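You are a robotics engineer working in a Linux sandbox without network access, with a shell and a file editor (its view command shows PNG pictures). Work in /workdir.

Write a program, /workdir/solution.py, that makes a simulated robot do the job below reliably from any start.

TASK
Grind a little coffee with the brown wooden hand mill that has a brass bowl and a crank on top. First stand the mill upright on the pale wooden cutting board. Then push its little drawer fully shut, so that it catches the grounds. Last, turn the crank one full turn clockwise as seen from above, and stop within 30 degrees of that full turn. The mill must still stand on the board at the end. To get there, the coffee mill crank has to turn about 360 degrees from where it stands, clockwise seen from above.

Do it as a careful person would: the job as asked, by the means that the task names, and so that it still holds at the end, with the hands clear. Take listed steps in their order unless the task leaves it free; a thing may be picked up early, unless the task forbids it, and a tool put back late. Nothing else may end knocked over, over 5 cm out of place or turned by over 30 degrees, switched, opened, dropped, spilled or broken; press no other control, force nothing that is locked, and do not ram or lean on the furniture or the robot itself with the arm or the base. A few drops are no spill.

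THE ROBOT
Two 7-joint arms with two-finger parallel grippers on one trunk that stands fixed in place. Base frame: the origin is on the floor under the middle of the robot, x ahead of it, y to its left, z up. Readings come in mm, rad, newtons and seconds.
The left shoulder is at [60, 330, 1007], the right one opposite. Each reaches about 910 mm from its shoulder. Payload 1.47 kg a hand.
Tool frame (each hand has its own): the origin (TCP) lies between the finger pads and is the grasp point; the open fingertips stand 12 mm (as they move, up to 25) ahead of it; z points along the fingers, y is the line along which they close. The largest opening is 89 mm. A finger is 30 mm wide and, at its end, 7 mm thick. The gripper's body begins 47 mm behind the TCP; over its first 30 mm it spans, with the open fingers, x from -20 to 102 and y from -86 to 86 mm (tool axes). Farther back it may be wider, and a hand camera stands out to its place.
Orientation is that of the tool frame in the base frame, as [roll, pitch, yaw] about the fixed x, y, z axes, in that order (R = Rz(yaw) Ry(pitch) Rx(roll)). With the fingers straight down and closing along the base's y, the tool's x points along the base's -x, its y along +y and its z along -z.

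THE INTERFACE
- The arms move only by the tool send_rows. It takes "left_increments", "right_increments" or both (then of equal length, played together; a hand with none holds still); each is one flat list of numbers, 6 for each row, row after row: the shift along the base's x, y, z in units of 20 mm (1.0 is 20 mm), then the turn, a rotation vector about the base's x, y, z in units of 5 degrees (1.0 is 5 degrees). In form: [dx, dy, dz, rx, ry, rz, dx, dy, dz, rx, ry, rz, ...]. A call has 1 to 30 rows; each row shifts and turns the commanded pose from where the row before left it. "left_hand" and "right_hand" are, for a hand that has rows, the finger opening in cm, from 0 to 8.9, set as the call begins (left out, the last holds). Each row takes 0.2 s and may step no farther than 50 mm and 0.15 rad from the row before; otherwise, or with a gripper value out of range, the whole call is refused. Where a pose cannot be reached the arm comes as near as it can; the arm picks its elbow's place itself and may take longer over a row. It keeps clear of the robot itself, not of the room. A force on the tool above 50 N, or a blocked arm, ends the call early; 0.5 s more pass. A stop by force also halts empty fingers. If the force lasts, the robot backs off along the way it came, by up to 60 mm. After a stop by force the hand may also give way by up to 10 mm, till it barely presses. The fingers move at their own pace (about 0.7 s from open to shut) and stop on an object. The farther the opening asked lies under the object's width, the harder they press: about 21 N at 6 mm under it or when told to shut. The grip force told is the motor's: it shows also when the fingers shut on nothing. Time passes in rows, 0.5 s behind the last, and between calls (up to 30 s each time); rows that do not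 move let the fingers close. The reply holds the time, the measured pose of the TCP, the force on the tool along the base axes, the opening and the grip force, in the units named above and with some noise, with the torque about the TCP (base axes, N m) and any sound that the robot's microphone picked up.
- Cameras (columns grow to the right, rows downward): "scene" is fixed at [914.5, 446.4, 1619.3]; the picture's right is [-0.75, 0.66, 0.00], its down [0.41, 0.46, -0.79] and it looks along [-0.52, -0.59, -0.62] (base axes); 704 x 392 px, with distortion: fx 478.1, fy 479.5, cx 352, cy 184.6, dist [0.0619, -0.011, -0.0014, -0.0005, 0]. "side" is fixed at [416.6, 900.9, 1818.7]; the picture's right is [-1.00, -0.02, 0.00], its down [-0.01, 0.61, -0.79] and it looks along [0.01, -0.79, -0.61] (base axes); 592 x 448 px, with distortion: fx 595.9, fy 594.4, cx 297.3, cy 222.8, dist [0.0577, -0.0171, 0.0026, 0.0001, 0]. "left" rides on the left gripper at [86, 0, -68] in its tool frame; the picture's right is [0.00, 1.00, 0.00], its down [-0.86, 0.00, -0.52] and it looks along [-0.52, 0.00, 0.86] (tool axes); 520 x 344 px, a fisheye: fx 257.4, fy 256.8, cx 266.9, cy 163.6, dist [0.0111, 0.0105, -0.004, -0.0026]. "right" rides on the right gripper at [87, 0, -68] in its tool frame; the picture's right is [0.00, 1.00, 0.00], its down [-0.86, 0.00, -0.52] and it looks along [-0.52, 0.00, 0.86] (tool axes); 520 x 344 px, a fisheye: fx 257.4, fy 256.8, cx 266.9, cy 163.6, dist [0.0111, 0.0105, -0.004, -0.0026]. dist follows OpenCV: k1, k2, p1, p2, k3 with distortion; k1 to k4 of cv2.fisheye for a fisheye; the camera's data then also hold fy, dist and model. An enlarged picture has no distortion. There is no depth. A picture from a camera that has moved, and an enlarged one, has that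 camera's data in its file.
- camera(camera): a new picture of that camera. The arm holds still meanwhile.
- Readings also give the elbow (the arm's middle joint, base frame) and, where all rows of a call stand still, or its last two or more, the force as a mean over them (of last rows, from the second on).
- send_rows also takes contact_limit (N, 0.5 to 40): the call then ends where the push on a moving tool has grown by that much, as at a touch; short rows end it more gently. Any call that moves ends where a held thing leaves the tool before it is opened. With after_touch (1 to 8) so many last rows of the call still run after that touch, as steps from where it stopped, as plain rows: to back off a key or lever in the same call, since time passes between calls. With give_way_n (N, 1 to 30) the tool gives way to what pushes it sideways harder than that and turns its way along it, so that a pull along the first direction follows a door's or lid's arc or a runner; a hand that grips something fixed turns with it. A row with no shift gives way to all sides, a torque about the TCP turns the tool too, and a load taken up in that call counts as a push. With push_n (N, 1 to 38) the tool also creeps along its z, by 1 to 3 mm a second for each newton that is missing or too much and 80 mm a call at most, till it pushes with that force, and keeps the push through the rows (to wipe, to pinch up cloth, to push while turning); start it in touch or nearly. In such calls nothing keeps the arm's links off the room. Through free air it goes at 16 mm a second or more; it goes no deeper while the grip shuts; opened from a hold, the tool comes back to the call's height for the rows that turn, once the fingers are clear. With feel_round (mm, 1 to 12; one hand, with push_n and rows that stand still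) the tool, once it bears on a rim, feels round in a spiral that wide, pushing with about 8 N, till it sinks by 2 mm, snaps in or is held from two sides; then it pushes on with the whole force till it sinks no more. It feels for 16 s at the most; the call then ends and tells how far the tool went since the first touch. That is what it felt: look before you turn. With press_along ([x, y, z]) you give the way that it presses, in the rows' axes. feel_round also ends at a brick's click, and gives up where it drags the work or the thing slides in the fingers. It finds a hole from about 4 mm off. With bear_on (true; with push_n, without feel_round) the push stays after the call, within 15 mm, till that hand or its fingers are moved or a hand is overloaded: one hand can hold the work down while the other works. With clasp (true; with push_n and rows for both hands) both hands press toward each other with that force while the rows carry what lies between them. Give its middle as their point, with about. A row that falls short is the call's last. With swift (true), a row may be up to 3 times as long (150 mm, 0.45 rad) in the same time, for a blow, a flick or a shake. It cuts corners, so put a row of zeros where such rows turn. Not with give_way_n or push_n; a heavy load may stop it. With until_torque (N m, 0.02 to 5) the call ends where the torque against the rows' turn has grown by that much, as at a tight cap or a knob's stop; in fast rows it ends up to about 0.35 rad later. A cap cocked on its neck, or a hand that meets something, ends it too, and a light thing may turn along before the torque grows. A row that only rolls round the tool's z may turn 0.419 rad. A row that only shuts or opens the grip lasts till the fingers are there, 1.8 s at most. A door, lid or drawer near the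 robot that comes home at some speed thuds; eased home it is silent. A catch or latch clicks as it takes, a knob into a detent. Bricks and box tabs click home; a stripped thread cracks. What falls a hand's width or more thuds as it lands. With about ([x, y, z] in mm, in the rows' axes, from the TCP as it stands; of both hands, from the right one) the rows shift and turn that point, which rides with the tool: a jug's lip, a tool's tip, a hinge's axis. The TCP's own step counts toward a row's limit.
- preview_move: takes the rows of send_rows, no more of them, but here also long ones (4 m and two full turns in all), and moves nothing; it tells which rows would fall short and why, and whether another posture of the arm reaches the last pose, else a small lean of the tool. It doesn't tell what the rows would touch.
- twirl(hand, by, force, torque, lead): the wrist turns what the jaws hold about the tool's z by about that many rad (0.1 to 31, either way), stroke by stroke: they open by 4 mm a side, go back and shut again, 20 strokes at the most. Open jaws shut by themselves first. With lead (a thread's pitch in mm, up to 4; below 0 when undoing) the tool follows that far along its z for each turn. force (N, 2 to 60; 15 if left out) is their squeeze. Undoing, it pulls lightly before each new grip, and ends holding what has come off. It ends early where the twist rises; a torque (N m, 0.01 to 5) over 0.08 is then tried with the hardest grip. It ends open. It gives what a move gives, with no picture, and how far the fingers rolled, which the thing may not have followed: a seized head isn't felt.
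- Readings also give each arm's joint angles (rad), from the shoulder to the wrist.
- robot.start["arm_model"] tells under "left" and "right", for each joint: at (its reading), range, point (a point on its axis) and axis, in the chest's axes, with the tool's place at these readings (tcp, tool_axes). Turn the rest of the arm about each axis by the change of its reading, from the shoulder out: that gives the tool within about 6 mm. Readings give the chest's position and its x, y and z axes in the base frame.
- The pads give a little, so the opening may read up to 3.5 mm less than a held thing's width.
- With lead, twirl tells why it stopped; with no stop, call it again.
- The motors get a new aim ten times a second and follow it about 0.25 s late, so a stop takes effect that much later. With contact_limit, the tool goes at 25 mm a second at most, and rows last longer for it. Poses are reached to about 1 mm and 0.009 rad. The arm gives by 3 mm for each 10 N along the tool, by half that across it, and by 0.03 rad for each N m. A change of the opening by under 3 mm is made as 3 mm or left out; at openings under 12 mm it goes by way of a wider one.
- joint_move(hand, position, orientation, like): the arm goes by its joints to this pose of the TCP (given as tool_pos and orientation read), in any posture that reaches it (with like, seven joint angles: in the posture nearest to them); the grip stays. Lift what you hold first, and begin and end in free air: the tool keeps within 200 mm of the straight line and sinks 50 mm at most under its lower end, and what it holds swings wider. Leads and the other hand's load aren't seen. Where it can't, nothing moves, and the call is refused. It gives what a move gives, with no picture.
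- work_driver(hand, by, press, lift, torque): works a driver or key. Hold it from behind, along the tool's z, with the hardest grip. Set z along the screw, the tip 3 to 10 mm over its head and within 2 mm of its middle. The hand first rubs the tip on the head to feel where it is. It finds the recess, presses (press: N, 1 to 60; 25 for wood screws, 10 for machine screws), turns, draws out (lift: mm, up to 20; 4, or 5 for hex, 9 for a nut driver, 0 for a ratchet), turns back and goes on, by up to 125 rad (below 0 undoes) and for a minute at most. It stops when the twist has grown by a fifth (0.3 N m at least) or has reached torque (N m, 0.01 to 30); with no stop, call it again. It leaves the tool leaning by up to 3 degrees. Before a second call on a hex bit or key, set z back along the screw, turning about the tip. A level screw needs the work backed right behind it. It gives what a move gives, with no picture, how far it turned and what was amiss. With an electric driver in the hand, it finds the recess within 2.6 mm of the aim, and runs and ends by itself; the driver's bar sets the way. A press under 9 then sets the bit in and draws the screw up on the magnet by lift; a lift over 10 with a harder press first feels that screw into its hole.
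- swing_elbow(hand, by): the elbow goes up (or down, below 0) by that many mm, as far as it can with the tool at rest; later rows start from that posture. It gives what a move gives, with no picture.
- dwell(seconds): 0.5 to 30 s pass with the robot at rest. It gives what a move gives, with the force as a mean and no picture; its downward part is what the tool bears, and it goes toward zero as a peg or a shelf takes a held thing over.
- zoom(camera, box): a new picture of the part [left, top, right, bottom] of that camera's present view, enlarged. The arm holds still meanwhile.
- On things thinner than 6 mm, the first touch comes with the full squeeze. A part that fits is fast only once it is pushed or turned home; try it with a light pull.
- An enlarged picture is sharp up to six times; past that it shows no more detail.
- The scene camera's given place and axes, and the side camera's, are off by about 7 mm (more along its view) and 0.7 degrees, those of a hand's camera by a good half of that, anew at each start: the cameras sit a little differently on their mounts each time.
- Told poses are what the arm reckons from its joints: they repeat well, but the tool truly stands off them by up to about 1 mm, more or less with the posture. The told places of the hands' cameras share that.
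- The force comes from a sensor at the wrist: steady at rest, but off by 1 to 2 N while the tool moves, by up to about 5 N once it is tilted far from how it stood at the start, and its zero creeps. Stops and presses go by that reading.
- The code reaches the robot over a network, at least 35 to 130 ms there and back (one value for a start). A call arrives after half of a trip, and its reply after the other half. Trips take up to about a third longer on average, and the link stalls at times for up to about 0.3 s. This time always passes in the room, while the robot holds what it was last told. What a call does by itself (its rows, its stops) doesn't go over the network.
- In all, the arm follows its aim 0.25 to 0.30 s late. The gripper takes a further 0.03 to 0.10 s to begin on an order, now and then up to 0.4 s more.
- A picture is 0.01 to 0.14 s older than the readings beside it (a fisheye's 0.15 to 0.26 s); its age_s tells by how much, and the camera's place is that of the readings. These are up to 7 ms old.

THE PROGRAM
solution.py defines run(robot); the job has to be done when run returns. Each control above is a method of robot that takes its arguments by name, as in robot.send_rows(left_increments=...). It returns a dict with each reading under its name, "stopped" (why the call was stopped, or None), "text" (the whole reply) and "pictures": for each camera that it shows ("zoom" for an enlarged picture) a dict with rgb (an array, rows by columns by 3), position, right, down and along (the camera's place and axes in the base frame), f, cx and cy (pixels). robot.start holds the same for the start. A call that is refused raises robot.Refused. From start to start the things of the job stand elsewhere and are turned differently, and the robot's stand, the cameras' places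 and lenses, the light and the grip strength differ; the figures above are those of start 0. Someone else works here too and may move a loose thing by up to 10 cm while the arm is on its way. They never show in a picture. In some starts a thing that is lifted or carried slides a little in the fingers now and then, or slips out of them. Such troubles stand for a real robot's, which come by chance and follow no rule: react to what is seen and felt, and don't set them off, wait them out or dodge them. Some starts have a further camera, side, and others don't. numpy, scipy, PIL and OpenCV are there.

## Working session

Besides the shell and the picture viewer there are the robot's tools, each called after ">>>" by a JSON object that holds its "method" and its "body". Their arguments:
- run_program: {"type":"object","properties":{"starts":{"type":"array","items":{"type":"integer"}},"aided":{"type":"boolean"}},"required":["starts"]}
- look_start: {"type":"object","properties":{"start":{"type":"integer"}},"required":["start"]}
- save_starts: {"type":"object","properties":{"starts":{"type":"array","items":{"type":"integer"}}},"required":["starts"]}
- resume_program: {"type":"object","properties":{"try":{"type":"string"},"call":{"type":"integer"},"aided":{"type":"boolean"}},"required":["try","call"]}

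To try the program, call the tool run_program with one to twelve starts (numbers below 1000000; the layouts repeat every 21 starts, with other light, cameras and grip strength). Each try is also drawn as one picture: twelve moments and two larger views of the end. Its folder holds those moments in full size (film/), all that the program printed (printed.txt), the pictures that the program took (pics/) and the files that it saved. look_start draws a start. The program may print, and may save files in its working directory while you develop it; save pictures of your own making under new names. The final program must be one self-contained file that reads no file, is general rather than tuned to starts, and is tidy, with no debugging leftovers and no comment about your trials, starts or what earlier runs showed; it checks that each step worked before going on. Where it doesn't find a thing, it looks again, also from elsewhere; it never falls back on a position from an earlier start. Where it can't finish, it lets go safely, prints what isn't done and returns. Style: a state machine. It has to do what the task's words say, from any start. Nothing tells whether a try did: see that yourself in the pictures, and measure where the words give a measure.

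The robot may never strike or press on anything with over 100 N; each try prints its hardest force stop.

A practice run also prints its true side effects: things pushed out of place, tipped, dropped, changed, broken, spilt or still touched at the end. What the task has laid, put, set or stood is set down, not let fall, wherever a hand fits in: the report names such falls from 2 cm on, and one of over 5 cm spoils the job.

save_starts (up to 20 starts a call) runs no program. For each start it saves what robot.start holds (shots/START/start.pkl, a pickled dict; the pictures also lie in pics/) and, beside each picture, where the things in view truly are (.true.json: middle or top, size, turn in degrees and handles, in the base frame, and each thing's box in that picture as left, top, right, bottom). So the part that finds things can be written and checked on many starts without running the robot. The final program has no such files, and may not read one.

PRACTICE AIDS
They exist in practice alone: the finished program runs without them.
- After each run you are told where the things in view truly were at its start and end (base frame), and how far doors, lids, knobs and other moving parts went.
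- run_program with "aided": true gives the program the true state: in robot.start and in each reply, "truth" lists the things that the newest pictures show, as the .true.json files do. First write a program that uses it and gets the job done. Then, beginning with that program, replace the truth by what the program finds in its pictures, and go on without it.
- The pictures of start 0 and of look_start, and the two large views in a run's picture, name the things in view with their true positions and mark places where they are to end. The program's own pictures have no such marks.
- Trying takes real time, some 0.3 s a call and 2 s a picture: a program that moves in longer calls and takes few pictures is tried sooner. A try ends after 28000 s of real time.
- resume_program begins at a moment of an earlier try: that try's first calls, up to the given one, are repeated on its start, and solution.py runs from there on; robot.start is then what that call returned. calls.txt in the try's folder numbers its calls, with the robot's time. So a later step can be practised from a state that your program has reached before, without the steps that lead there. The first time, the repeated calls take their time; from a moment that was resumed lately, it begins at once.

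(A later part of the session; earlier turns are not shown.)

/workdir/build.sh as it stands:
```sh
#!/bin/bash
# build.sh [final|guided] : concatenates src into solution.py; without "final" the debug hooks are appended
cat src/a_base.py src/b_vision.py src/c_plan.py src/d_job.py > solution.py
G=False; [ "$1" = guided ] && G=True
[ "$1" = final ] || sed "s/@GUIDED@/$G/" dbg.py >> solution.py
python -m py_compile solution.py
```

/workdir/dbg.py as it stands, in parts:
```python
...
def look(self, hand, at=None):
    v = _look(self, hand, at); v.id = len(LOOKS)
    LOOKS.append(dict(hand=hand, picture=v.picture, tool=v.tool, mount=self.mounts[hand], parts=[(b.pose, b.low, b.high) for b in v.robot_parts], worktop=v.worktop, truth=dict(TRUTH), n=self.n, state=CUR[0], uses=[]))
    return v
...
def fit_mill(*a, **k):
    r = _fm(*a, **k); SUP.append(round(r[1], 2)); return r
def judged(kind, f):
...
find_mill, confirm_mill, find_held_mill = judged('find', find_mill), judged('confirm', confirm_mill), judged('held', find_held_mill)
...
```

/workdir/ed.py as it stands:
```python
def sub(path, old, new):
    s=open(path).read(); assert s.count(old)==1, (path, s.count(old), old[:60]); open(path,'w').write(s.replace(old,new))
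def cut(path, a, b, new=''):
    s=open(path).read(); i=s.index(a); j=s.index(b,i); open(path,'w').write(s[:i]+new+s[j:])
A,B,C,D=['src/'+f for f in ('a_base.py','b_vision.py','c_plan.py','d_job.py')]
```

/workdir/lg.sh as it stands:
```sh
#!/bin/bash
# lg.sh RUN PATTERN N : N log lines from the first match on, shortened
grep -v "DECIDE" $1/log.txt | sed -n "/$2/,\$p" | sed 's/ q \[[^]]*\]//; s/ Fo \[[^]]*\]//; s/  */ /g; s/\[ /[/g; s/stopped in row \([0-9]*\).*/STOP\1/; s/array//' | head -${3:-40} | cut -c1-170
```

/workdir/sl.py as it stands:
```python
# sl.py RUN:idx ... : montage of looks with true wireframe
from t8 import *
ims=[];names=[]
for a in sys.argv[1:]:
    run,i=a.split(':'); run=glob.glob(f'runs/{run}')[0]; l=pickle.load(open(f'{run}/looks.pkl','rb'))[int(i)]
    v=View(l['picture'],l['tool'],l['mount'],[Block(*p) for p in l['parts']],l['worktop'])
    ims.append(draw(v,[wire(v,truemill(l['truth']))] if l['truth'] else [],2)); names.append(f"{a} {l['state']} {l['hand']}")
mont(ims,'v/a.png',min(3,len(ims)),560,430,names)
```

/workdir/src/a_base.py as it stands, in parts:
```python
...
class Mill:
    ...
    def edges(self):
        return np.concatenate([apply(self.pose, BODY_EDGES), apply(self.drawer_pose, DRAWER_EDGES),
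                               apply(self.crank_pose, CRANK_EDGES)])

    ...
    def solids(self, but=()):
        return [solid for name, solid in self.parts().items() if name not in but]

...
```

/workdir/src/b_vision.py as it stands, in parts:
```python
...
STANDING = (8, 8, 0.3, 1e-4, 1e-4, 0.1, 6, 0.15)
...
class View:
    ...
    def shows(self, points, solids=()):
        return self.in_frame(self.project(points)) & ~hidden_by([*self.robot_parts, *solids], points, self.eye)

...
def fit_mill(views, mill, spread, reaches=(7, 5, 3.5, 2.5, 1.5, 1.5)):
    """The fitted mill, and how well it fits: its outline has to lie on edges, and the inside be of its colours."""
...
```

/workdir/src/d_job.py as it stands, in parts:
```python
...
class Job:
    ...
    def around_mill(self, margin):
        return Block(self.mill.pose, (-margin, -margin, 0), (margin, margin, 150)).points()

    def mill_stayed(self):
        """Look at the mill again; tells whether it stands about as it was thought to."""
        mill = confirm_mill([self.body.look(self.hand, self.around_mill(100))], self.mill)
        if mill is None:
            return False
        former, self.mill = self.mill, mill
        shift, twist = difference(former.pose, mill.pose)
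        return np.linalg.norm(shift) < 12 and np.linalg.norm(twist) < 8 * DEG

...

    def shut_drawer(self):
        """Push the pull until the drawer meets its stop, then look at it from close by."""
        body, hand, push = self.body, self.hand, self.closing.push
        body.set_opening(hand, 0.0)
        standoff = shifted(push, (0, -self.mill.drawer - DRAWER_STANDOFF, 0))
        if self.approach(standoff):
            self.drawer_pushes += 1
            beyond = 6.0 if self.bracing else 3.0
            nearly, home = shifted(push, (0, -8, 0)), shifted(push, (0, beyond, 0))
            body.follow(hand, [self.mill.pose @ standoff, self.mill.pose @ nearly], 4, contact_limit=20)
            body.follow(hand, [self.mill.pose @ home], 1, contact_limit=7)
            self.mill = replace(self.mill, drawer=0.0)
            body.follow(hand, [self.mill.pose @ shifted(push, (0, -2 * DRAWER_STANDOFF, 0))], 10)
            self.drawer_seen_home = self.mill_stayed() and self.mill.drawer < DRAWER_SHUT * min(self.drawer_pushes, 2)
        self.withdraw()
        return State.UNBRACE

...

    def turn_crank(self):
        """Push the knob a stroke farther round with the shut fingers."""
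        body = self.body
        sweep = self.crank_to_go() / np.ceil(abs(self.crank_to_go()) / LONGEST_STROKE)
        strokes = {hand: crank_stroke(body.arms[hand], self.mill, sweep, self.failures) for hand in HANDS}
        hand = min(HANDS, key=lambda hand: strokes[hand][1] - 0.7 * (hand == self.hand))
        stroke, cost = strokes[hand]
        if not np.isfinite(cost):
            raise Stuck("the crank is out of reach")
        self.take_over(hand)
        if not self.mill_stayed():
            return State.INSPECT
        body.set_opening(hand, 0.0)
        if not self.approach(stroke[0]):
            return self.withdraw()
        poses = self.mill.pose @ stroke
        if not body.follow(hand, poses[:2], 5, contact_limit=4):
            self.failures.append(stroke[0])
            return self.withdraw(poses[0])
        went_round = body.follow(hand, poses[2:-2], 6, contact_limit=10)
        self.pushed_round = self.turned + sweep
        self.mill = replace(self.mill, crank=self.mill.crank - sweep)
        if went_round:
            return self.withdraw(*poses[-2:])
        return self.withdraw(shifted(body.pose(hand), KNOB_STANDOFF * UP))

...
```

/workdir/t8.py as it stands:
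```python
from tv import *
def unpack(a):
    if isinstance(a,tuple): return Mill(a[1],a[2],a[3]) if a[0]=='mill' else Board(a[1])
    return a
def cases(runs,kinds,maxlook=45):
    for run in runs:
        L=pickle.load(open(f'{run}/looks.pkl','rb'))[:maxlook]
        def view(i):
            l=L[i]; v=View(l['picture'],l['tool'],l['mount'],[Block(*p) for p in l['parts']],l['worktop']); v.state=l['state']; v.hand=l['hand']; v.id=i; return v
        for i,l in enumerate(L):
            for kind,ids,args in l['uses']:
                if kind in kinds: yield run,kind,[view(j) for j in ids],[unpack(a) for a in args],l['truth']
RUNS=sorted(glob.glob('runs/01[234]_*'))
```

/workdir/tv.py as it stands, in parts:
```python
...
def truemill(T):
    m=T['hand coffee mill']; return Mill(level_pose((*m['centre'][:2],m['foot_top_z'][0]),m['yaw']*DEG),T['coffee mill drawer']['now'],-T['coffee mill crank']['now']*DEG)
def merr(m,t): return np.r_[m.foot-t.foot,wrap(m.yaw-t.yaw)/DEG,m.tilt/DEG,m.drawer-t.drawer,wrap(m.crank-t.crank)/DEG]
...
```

>>> {"method": "run_program", "body": {"starts": [216,226,223,229,230,210], "aided": true}}

```text
start 216: the program ran to its end; ended at 258 s after 86 calls; force stops 0; side effects: none; picture: runs/015_start216/film.png
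truly, at the start (base frame, mm): hand coffee mill middle [780.0, 215.0, 1009.0], turned -50.0 degrees; fruit board middle [710.0, -33.0, 939.0], turned 18.0 degrees; coffee mill drawer middle [734.0, 177.0, 964.0], slid to 50.0 (shut 0.0, open 70.0); coffee mill crank middle [821.0, 165.0, 1119.0], turned to -0.0 degrees (shut 0.0, open 360.0)
truly, at the end (base frame, mm): hand coffee mill middle [709.0, -26.0, 1018.0], turned -74.0 degrees; fruit board middle [710.0, -33.0, 939.0], turned 18.0 degrees; coffee mill drawer middle [699.0, -29.0, 973.0], slid to 0.0 (shut 0.0, open 70.0); coffee mill crank middle [725.0, -89.0, 1128.0], turned to 361.3 degrees (shut 0.0, open 360.0)
truly, parts that move: coffee mill drawer slides from 0 (shut) to 70 (open) mm: 50 at the start, -0 to 50.2 on the way, 0 at the end; coffee mill crank turns from 0 (shut) to 360 (open) degrees: -0 at the start, -0 to 361.3 on the way, 361.3 at the end; dishcloth drawer slides from 0 (shut) to 377 (open) mm: 0 at the start, 0 to 0 on the way, 0 at the end; pepper roaster switch turns from -8 (shut) to 8 (open) degrees: -8 at the start, -8 to -8 on the way, -8 at the end; egg cooker switch turns from -8 (shut) to 8 (open) degrees: -8 at the start, -8 to -8 on the way, -8 at the end
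The mill stands on the board with its drawer shut; the crank went 360 degrees.
SU RE LI BR SH TU TU TU | overhang -1.7

start 226: the program ran to its end; ended at 304 s after 103 calls; force stops 0; side effects: none; picture: runs/015_start226/film.png
truly, at the start (base frame, mm): hand coffee mill middle [681.0, 29.0, 1009.0], turned -121.0 degrees; fruit board middle [644.0, -206.0, 939.0], turned 108.0 degrees; coffee mill drawer middle [629.0, 60.0, 964.0], slid to 50.0 (shut 0.0, open 70.0); coffee mill crank middle [647.0, -27.0, 1119.0], turned to -0.0 degrees (shut 0.0, open 360.0)
truly, at the end (base frame, mm): hand coffee mill middle [647.0, -207.0, 1018.0], turned 18.0 degrees; fruit board middle [644.0, -206.0, 939.0], turned 109.0 degrees; coffee mill drawer middle [650.0, -216.0, 973.0], slid to 0.0 (shut 0.0, open 70.0); coffee mill crank middle [710.0, -191.0, 1128.0], turned to 364.1 degrees (shut 0.0, open 360.0)
truly, parts that move: coffee mill drawer slides from 0 (shut) to 70 (open) mm: 50 at the start, -0 to 50 on the way, 0 at the end; coffee mill crank turns from 0 (shut) to 360 (open) degrees: -0 at the start, -0 to 364.1 on the way, 364.1 at the end; pepper roaster switch turns from -8 (shut) to 8 (open) degrees: -8 at the start, -8 to -8 on the way, -8 at the end; dishcloth drawer slides from 0 (shut) to 377 (open) mm: 0 at the start, 0 to 0 on the way, 0 at the end; egg cooker switch turns from -8 (shut) to 8 (open) degrees: -8 at the start, -8 to -8 on the way, -8 at the end; picnic drawer slides from 0 (shut) to 377 (open) mm: 0 at the start, 0 to 0 on the way, 0 at the end; soda maker sealing collar slides from 0 (shut) to 8 (open) mm: 0.2 at the start, 0.2 to 0.2 on the way, 0.2 at the end
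The mill stands on the board with its drawer shut; the crank went 363 degrees.
SU RE LI RE LI BR SH TU TU TU | overhang -3.3

start 223: the program ran to its end; ended at 298 s after 102 calls; force stops 0; side effects: none; picture: runs/015_start223/film.png
truly, at the start (base frame, mm): hand coffee mill middle [707.0, -24.0, 1009.0], turned -94.0 degrees; fruit board middle [600.0, -226.0, 939.0], turned -1.0 degrees; coffee mill drawer middle [647.0, -20.0, 964.0], slid to 50.0 (shut 0.0, open 70.0); coffee mill crank middle [702.0, -89.0, 1119.0], turned to -0.0 degrees (shut 0.0, open 360.0)
truly, at the end (base frame, mm): hand coffee mill middle [604.0, -225.0, 1018.0], turned -2.0 degrees; fruit board middle [600.0, -226.0, 939.0], turned -1.0 degrees; coffee mill drawer middle [603.0, -235.0, 973.0], slid to 0.0 (shut 0.0, open 70.0); coffee mill crank middle [669.0, -230.0, 1128.0], turned to 362.7 degrees (shut 0.0, open 360.0)
truly, parts that move: coffee mill drawer slides from 0 (shut) to 70 (open) mm: 50 at the start, -0 to 50.2 on the way, 0 at the end; coffee mill crank turns from 0 (shut) to 360 (open) degrees: -0 at the start, -1.1 to 362.7 on the way, 362.7 at the end; pepper roaster switch turns from -8 (shut) to 8 (open) degrees: -8 at the start, -8 to -8 on the way, -8 at the end; dishcloth drawer slides from 0 (shut) to 377 (open) mm: 0 at the start, 0 to 0 on the way, 0 at the end; egg cooker switch turns from -8 (shut) to 8 (open) degrees: -8 at the start, -8 to -8 on the way, -8 at the end; picnic drawer slides from 0 (shut) to 377 (open) mm: 0 at the start, 0 to 0 on the way, 0 at the end
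The mill stands on the board with its drawer shut; the crank went 362 degrees.
SU RE LI RE LI BR SH TU TU TU | overhang -1.5

start 229: the program ran to its end; ended at 238 s after 79 calls; force stops 0; side effects: none; picture: runs/015_start229/film.png
truly, at the start (base frame, mm): hand coffee mill middle [615.0, 141.0, 1009.0], turned -98.0 degrees; fruit board middle [627.0, -110.0, 939.0], turned -58.0 degrees; coffee mill drawer middle [555.0, 150.0, 964.0], slid to 50.0 (shut 0.0, open 70.0); coffee mill crank middle [605.0, 77.0, 1119.0], turned to -0.0 degrees (shut 0.0, open 360.0)
truly, at the end (base frame, mm): hand coffee mill middle [629.0, -111.0, 1018.0], turned -60.0 degrees; fruit board middle [627.0, -110.0, 939.0], turned -58.0 degrees; coffee mill drawer middle [621.0, -117.0, 973.0], slid to 0.0 (shut 0.0, open 70.0); coffee mill crank middle [662.0, -168.0, 1128.0], turned to 360.8 degrees (shut 0.0, open 360.0)
truly, parts that move: coffee mill drawer slides from 0 (shut) to 70 (open) mm: 50 at the start, -0 to 50 on the way, 0 at the end; coffee mill crank turns from 0 (shut) to 360 (open) degrees: -0 at the start, -0.1 to 360.8 on the way, 360.8 at the end; dishcloth drawer slides from 0 (shut) to 377 (open) mm: 0 at the start, 0 to 0 on the way, 0 at the end; pepper roaster switch turns from -8 (shut) to 8 (open) degrees: -8 at the start, -8 to -8 on the way, -8 at the end; egg cooker switch turns from -8 (shut) to 8 (open) degrees: -8 at the start, -8 to -8 on the way, -8 at the end
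The mill stands on the board with its drawer shut; the crank went 360 degrees.
SU RE LI BR SH TU TU TU | overhang -1.4

start 230: the program ran to its end; ended at 244 s after 81 calls; force stops 0; side effects: none; picture: runs/015_start230/film.png
truly, at the start (base frame, mm): hand coffee mill middle [652.0, 17.0, 1009.0], turned -20.0 degrees; fruit board middle [693.0, -221.0, 939.0], turned -80.0 degrees; coffee mill drawer middle [631.0, -40.0, 964.0], slid to 50.0 (shut 0.0, open 70.0); coffee mill crank middle [713.0, -5.0, 1119.0], turned to -0.0 degrees (shut 0.0, open 360.0)
truly, at the end (base frame, mm): hand coffee mill middle [695.0, -221.0, 1018.0], turned 9.0 degrees; fruit board middle [693.0, -221.0, 939.0], turned -80.0 degrees; coffee mill drawer middle [697.0, -231.0, 973.0], slid to 0.0 (shut 0.0, open 70.0); coffee mill crank middle [760.0, -214.0, 1128.0], turned to 362.0 degrees (shut 0.0, open 360.0)
truly, parts that move: coffee mill drawer slides from 0 (shut) to 70 (open) mm: 50 at the start, -0 to 50 on the way, 0 at the end; coffee mill crank turns from 0 (shut) to 360 (open) degrees: -0 at the start, -0 to 362 on the way, 362 at the end; dishcloth drawer slides from 0 (shut) to 377 (open) mm: 0 at the start, 0 to 0 on the way, 0 at the end; pepper roaster switch turns from -8 (shut) to 8 (open) degrees: -8 at the start, -8 to -8 on the way, -8 at the end; egg cooker switch turns from -8 (shut) to 8 (open) degrees: -8 at the start, -8 to -8 on the way, -8 at the end; picnic drawer slides from 0 (shut) to 377 (open) mm: 0 at the start, 0 to 0 on the way, 0 at the end; soda maker sealing collar slides from 0 (shut) to 8 (open) mm: 0.2 at the start, 0.2 to 0.2 on the way, 0.2 at the end; soda maker gas button slides from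 0 (shut) to 2 (open) mm: -0 at the start, -0 to -0 on the way, -0 at the end
The mill stands on the board with its drawer shut; the crank went 363 degrees.
SU RE LI BR SH TU TU TU | overhang -3.3

start 210: the program ran to its end; ended at 328 s after 109 calls; force stops 0; side effects: none; picture: runs/015_start210/film.png
truly, at the start (base frame, mm): hand coffee mill middle [615.0, 68.0, 1009.0], turned -165.0 degrees; fruit board middle [684.0, -175.0, 939.0], turned -13.0 degrees; coffee mill drawer middle [600.0, 126.0, 964.0], slid to 50.0 (shut 0.0, open 70.0); coffee mill crank middle [552.0, 51.0, 1119.0], turned to 0.0 degrees (shut 0.0, open 360.0)
truly, at the end (base frame, mm): hand coffee mill middle [683.0, -172.0, 1018.0], turned -14.0 degrees; fruit board middle [684.0, -175.0, 939.0], turned -13.0 degrees; coffee mill drawer middle [680.0, -182.0, 973.0], slid to 0.0 (shut 0.0, open 70.0); coffee mill crank middle [746.0, -189.0, 1128.0], turned to 360.3 degrees (shut 0.0, open 360.0)
truly, parts that move: coffee mill drawer slides from 0 (shut) to 70 (open) mm: 50 at the start, -0 to 50.1 on the way, 0 at the end; coffee mill crank turns from 0 (shut) to 360 (open) degrees: 0 at the start, -0.6 to 360.3 on the way, 360.3 at the end; pepper roaster switch turns from -8 (shut) to 8 (open) degrees: -8 at the start, -8 to -8 on the way, -8 at the end; dishcloth drawer slides from 0 (shut) to 377 (open) mm: 0 at the start, 0 to 0 on the way, 0 at the end; egg cooker switch turns from -8 (shut) to 8 (open) degrees: -8 at the start, -8 to -8 on the way, -8 at the end; picnic drawer slides from 0 (shut) to 377 (open) mm: 0 at the start, 0 to 0 on the way, 0 at the end; soda maker sealing collar slides from 0 (shut) to 8 (open) mm: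 0.2 at the start, 0.2 to 0.2 on the way, 0.2 at the end
The mill stands on the board with its drawer shut; the crank went 361 degrees.
SU RE LI RE LI BR SH TU no26 TU TU TU | overhang -4.2
```

```bash
cd /workdir; ./lg.sh runs/015_start210 TURN_CRANK 60; python sl.py 015_start210:26 015_start210:25 015_start210:28
```

```text
TURN_CRANK left turned 2
 #71 joint left n=0 t=207 p [399.6 430.2 1290.5] F [-0.7 -0.5 0.5] w 0.0 22.7 
 #72 joint right n=0 t=210 p [517.5 -213.4 1245.5] F [0.5 0.2 0.8] w 0.0 21.2 
 look25 confirm [682.7 -171.5 943.6 -14.2 0. 1. 0.7] err [-0.3 0.5 -0.4 -0.2 0. 1. 1.3] [np.float64(0.82)] 
 #74 send_ right n=3 t=211 p [517.1 -213.6 1245.2] F [0.6 0. 0.7] w 0.0 21.0 
 #75 send_ right n=11 t=223 p [774. -154.6 1196.9] F [0.4 0. 1. ] w 0.0 21.4 
 look26 confirm None err None [np.float64(0.37)] [683. -172. 944. -14. 0. 0. -0.6]
 #77 send_ right n=11 t=227 p [517.1 -213.7 1244.4] F [0.5 0. 0.8] w 0.0 21.1 
INSPECT right turned 2
 look27 find [682.6 -172.3 943.8 -14.1 0. 0.9 -0.9] err [-0.4 -0.3 -0.2 -0.1 0. 0.9 -0.3] [np.float64(0.74), np.float64(0.74)] 
 look27 board (([683., -173.]), 166) err [-1. 2. -1.] [] same
TURN_CRANK right turned -0
 look28 confirm [682.7 -172.6 943.6 -14.4 0. 1.1 -0.9] err [-0.3 -0.6 -0.4 -0.4 0. 1.1 -0.3] [np.float64(0.81)] 
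 #80 send_ right n=3 t=232 p [517.6 -213.5 1244.2] F [0.5 -0.1 0.6] w 0.0 20.5 
 #81 send_ right n=11 t=244 p [774.3 -153.8 1195.7] F [0.5 0.2 0.6] w 0.0 20.9 
 look29 confirm [682.7 -172.6 943.6 -12.8 0. 1.1 -0.9] err [-0.3 -0.6 -0.4 1.2 0. 1.1 -0.3] [np.float64(0.46)] 
 #83 send_ right n=11 t=247 p [773.7 -151.9 1151.8] F [0.5 0. 0.8] w 0.0 21.6 
 #84 send_ right n=30 t=253 p [709.4 -250.6 1150.9] F [0.9 0.3 0.8] w 0.0 20.7 
 #85 send_ right n=14 t=257 p [653.8 -243.6 1150.9] F [1.1 -0.1 1. ] w 0.0 21.0 
 #86 send_ right n=7 t=259 p [664.1 -252.4 1195.9] F [0.5 0.3 0.8] w 0.0 20.8 
 #87 send_ right n=7 t=261 p [517.6 -213.5 1245. ] F [0.3 0.3 1. ] w 0.0 20.9 
INSPECT right turned 120
 look30 find [683.2 -172.4 943.7 -14.7 0. 1.8 116.9] err [0.2 -0.4 -0.3 -0.7 0. 1.8 -1.4] [np.float64(0.85), np.float64(0.86)] 
 look30 board (([683., -173.]), 166) err [-1. 2. -1.] [] same
TURN_CRANK right turned 118
 look31 confirm [683. -172.6 943.6 -14.5 0. 1.4 116.9] err [0. -0.6 -0.4 -0.5 0. 1.4 -1.4] [np.float64(0.92)] 
 #90 send_ right n=3 t=266 p [518. -213.8 1244.9] F [0.5 0.2 0.7] w 0.0 20.8 
 #91 send_ right n=7 t=274 p [665.6 -254.2 1196.1] F [0.2 0.2 0.6] w 0.0 20.8 
 look32 confirm [682.8 -173. 943.5 -14.4 0. 1.1 116.9] err [-0.2 -1. -0.5 -0.4 0. 1.1 -1.4] [np.float64(0.88)] 
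 #93 send_ right n=11 t=277 p [665.6 -254.3 1150.5] F [0.2 0.3 0.7] w 0.0 20.9 
 #94 send_ right n=30 t=284 p [587.5 -165.1 1150.5] F [-0.1 -0.2 0.6] w 0.0 20.4 
 #95 send_ right n=16 t=288 p [625.3 -109.2 1150.8] F [0. -0.1 0.4] w 0.0 21.2 
 #96 send_ right n=7 t=290 p [611.2 -114. 1194.7] F [0.4 0. 0.6] w 0.0 20.4 
 #97 send_ right n=6 t=292 p [517. -214.8 1245.8] F [0.3 0.2 1.2] w 0.0 21.0 
INSPECT right turned 239
 look33 find [682.9 -172.8 943.8 -14.4 0. 1.3 -120.4] err [-0.1 -0.8 -0.2 -0.4 0. 1.3 1.4] [np.float64(0.74), np.float64(0.72)] 
 look33 board (([683., -173.]), 166) err [-1. 2. -1.] [] same
TURN_CRANK right turned 240
 look34 confirm [682.7 -172.6 943.8 -14.3 0. 1.2 -120.4] err [-0.3 -0.6 -0.2 -0.3 0. 1.2 1.4] [np.float64(0.87)] 
 #100 send_ right n=3 t=297 p [517.4 -214.5 1245.5] F [0.3 0.1 1. ] w 0.0 21.5 
 #101 send_ right n=6 t=304 p [608.7 -112.4 1196.5] F [0.5 -0.1 0.9] w 0.0 20.9 
 look35 confirm [682.5 -172.2 943.6 -14.1 0. 1.2 -120.4] err [-0.5 -0.2 -0.4 -0.1 0. 1.2 1.4] [np.float64(0.79)] 
 #103 send_ right n=10 t=306 p [607.7 -112.2 1150.7] F [0.3 0.1 1. ] w 0.0 20.7 
 #104 send_ right n=30 t=313 p [725.1 -123.8 1151.1] F [-1. -0.1 0.8] w 0.0 21.0 
 #105 send_ right n=16 t=317 p [770.3 -167.2 1150.9] F [0.2 0.6 1.2] w 0.0 20.8 
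 #106 send_ right n=7 t=319 p [773.9 -153.2 1195.5] F [0.3 0.2 1.1] w 0.0 21.1 
 #107 send_ right n=11 t=323 p [517.3 -214. 1245.9] F [0.3 0.1 1.1] w 0.0 20.5 
INSPECT right turned 360
 look36 find [682.8 -172.2 943.8 -14.4 0. 1.1 -0.3] err [-0.2 -0.2 -0.2 -0.4 0. 1.1 -0.6] [np.float64(0.72), np.float64(0.72)] 
 look36 board (([683., -173.]), 166) err [-1. 2. -1.] [] same
FINISH right turned 361
 #109 joint right n=0 t=328 p [400.2 -430.2 1290.2] F [1. 0.1 0.9] w 0.0 20.7 
```

View /workdir/v/a.png

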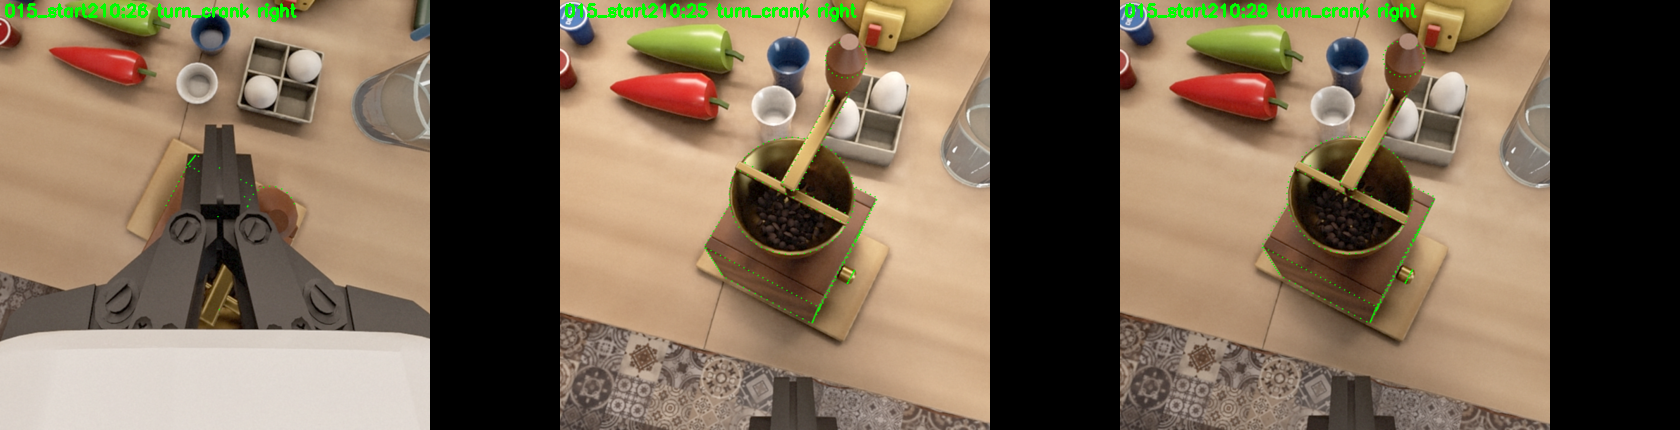

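```bash
cd /workdir; cat > t14.py <<'E'
from t8 import *
R=[]
for run,kind,views,args,T in cases(sorted(glob.glob('runs/01[2-9]_*')),['confirm'],40):
    v=views[0]; t=truemill(T)
    if not (v.state in('turn_crank','shut_drawer','brace','reach')): continue
    n=v.shows(t.edges()[:,0],t.solids()).sum()
    if n<150:
        m,q=fit_mill(views,args[0],STANDING); e=merr(m,t); R.append((n,v.state,round(q,2),round(np.linalg.norm(e[:2]),1),round(e[3],1),round(e[5],1),f'{run[-8:]}:{v.id}'))
print(len(t.edges()),len(R))
for r in sorted(R)[:45]: print(*r)
E
OMP_NUM_THREADS=1 python t14.py
```

```text
492 57
39 turn_crank 0.64 0.6 0.1 0.8 3_start6:21
39 turn_crank 0.66 0.4 -0.6 0.6 _start12:27
45 turn_crank 0.37 0.5 0.6 1.0 start210:26
47 turn_crank 0.46 0.6 1.2 1.1 start210:29
95 turn_crank 0.81 1.8 0.3 4.8 _start18:26
97 turn_crank 0.81 0.5 0.4 1.6 _start15:20
102 shut_drawer 0.65 1.2 -0.2 0.0 start216:16
103 shut_drawer 0.74 2.9 -3.0 -1.6 start216:17
104 shut_drawer 0.61 0.6 -0.4 0.5 3_start4:24
104 turn_crank 0.76 1.5 1.2 3.4 start230:18
104 turn_crank 0.8 2.9 0.2 0.8 3_start5:26
108 shut_drawer 0.89 1.9 -0.8 -0.7 start229:15
110 shut_drawer 0.6 4.3 -2.5 -1.6 _start12:25
110 shut_drawer 0.76 2.4 1.6 -1.0 3_start4:25
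110 turn_crank 0.78 0.2 0.1 0.1 2_start0:28
113 shut_drawer 0.61 3.3 -1.7 -1.0 start229:14
116 shut_drawer 0.74 1.2 0.0 0.8 _start14:16
116 shut_drawer 0.86 2.1 0.1 1.1 2_start0:25
117 shut_drawer 0.66 3.1 -0.3 -2.9 _start12:24
118 turn_crank 0.82 3.1 0.5 4.1 start223:26
119 shut_drawer 0.78 1.9 -1.5 -0.4 3_start3:15
120 shut_drawer 0.78 1.9 -1.7 -0.6 _start10:17
120 shut_drawer 0.87 1.7 -0.1 0.7 3_start2:23
121 shut_drawer 0.77 1.7 -1.0 -0.1 _start14:17
121 shut_drawer 0.79 0.9 -0.4 0.4 3_start6:19
122 turn_crank 0.82 0.5 0.1 3.5 3_start8:18
123 turn_crank 0.8 0.8 0.1 1.1 3_start9:30
124 shut_drawer 0.77 1.1 -0.3 -0.2 2_start0:24
126 shut_drawer 0.71 1.0 -0.9 -0.6 _start15:17
126 shut_drawer 0.84 1.2 -1.0 -0.1 2_start1:15
128 shut_drawer 0.71 3.6 -2.7 -1.1 _start17:17
128 shut_drawer 0.88 1.6 0.3 0.6 _start11:17
129 shut_drawer 0.69 1.4 -0.6 -0.3 3_start5:23
129 shut_drawer 0.89 1.0 -0.1 0.8 3_start9:27
130 shut_drawer 0.64 1.4 0.5 1.1 start223:23
130 shut_drawer 0.86 1.1 -0.1 1.6 3_start8:15
131 shut_drawer 0.62 0.5 -0.7 -0.3 start210:22
131 shut_drawer 0.74 1.7 0.2 -1.7 3_start3:14
131 shut_drawer 0.76 0.6 -0.2 1.2 start210:23
131 turn_crank 0.77 1.1 1.0 -1.4 start226:26
132 shut_drawer 0.67 1.5 0.1 -1.6 _start10:16
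136 shut_drawer 0.89 1.5 -0.5 0.2 start230:15
137 shut_drawer 0.58 3.2 -3.2 -0.9 _start18:23
138 shut_drawer 0.69 3.4 -2.2 -2.5 _start17:16
139 shut_drawer 0.66 2.0 -0.4 0.3 _start16:25
```

```bash
cd /workdir; python - <<'E'
from ed import *
sub(D,'''        """Look at the mill again; tells whether it stands about as it was thought to."""
        mill = confirm_mill([self.body.look(self.hand, self.around_mill(100))], self.mill)
''','''        """Look at the mill again; tells whether it stands about as it was thought to, for all that can be seen."""
        view = self.body.look(self.hand, self.around_mill(100))
        if view.shows(self.mill.edges()[:, 0], self.mill.solids()).mean() < 0.15:
            return True
        mill = confirm_mill([view], self.mill)
''')
s=open('dbg.py').read().replace("SUP.append(round(r[1], 2))","SUP.append(round(float(r[1]), 2))"); open('dbg.py','w').write(s)
E
./build.sh
```

```text
(no output)
```

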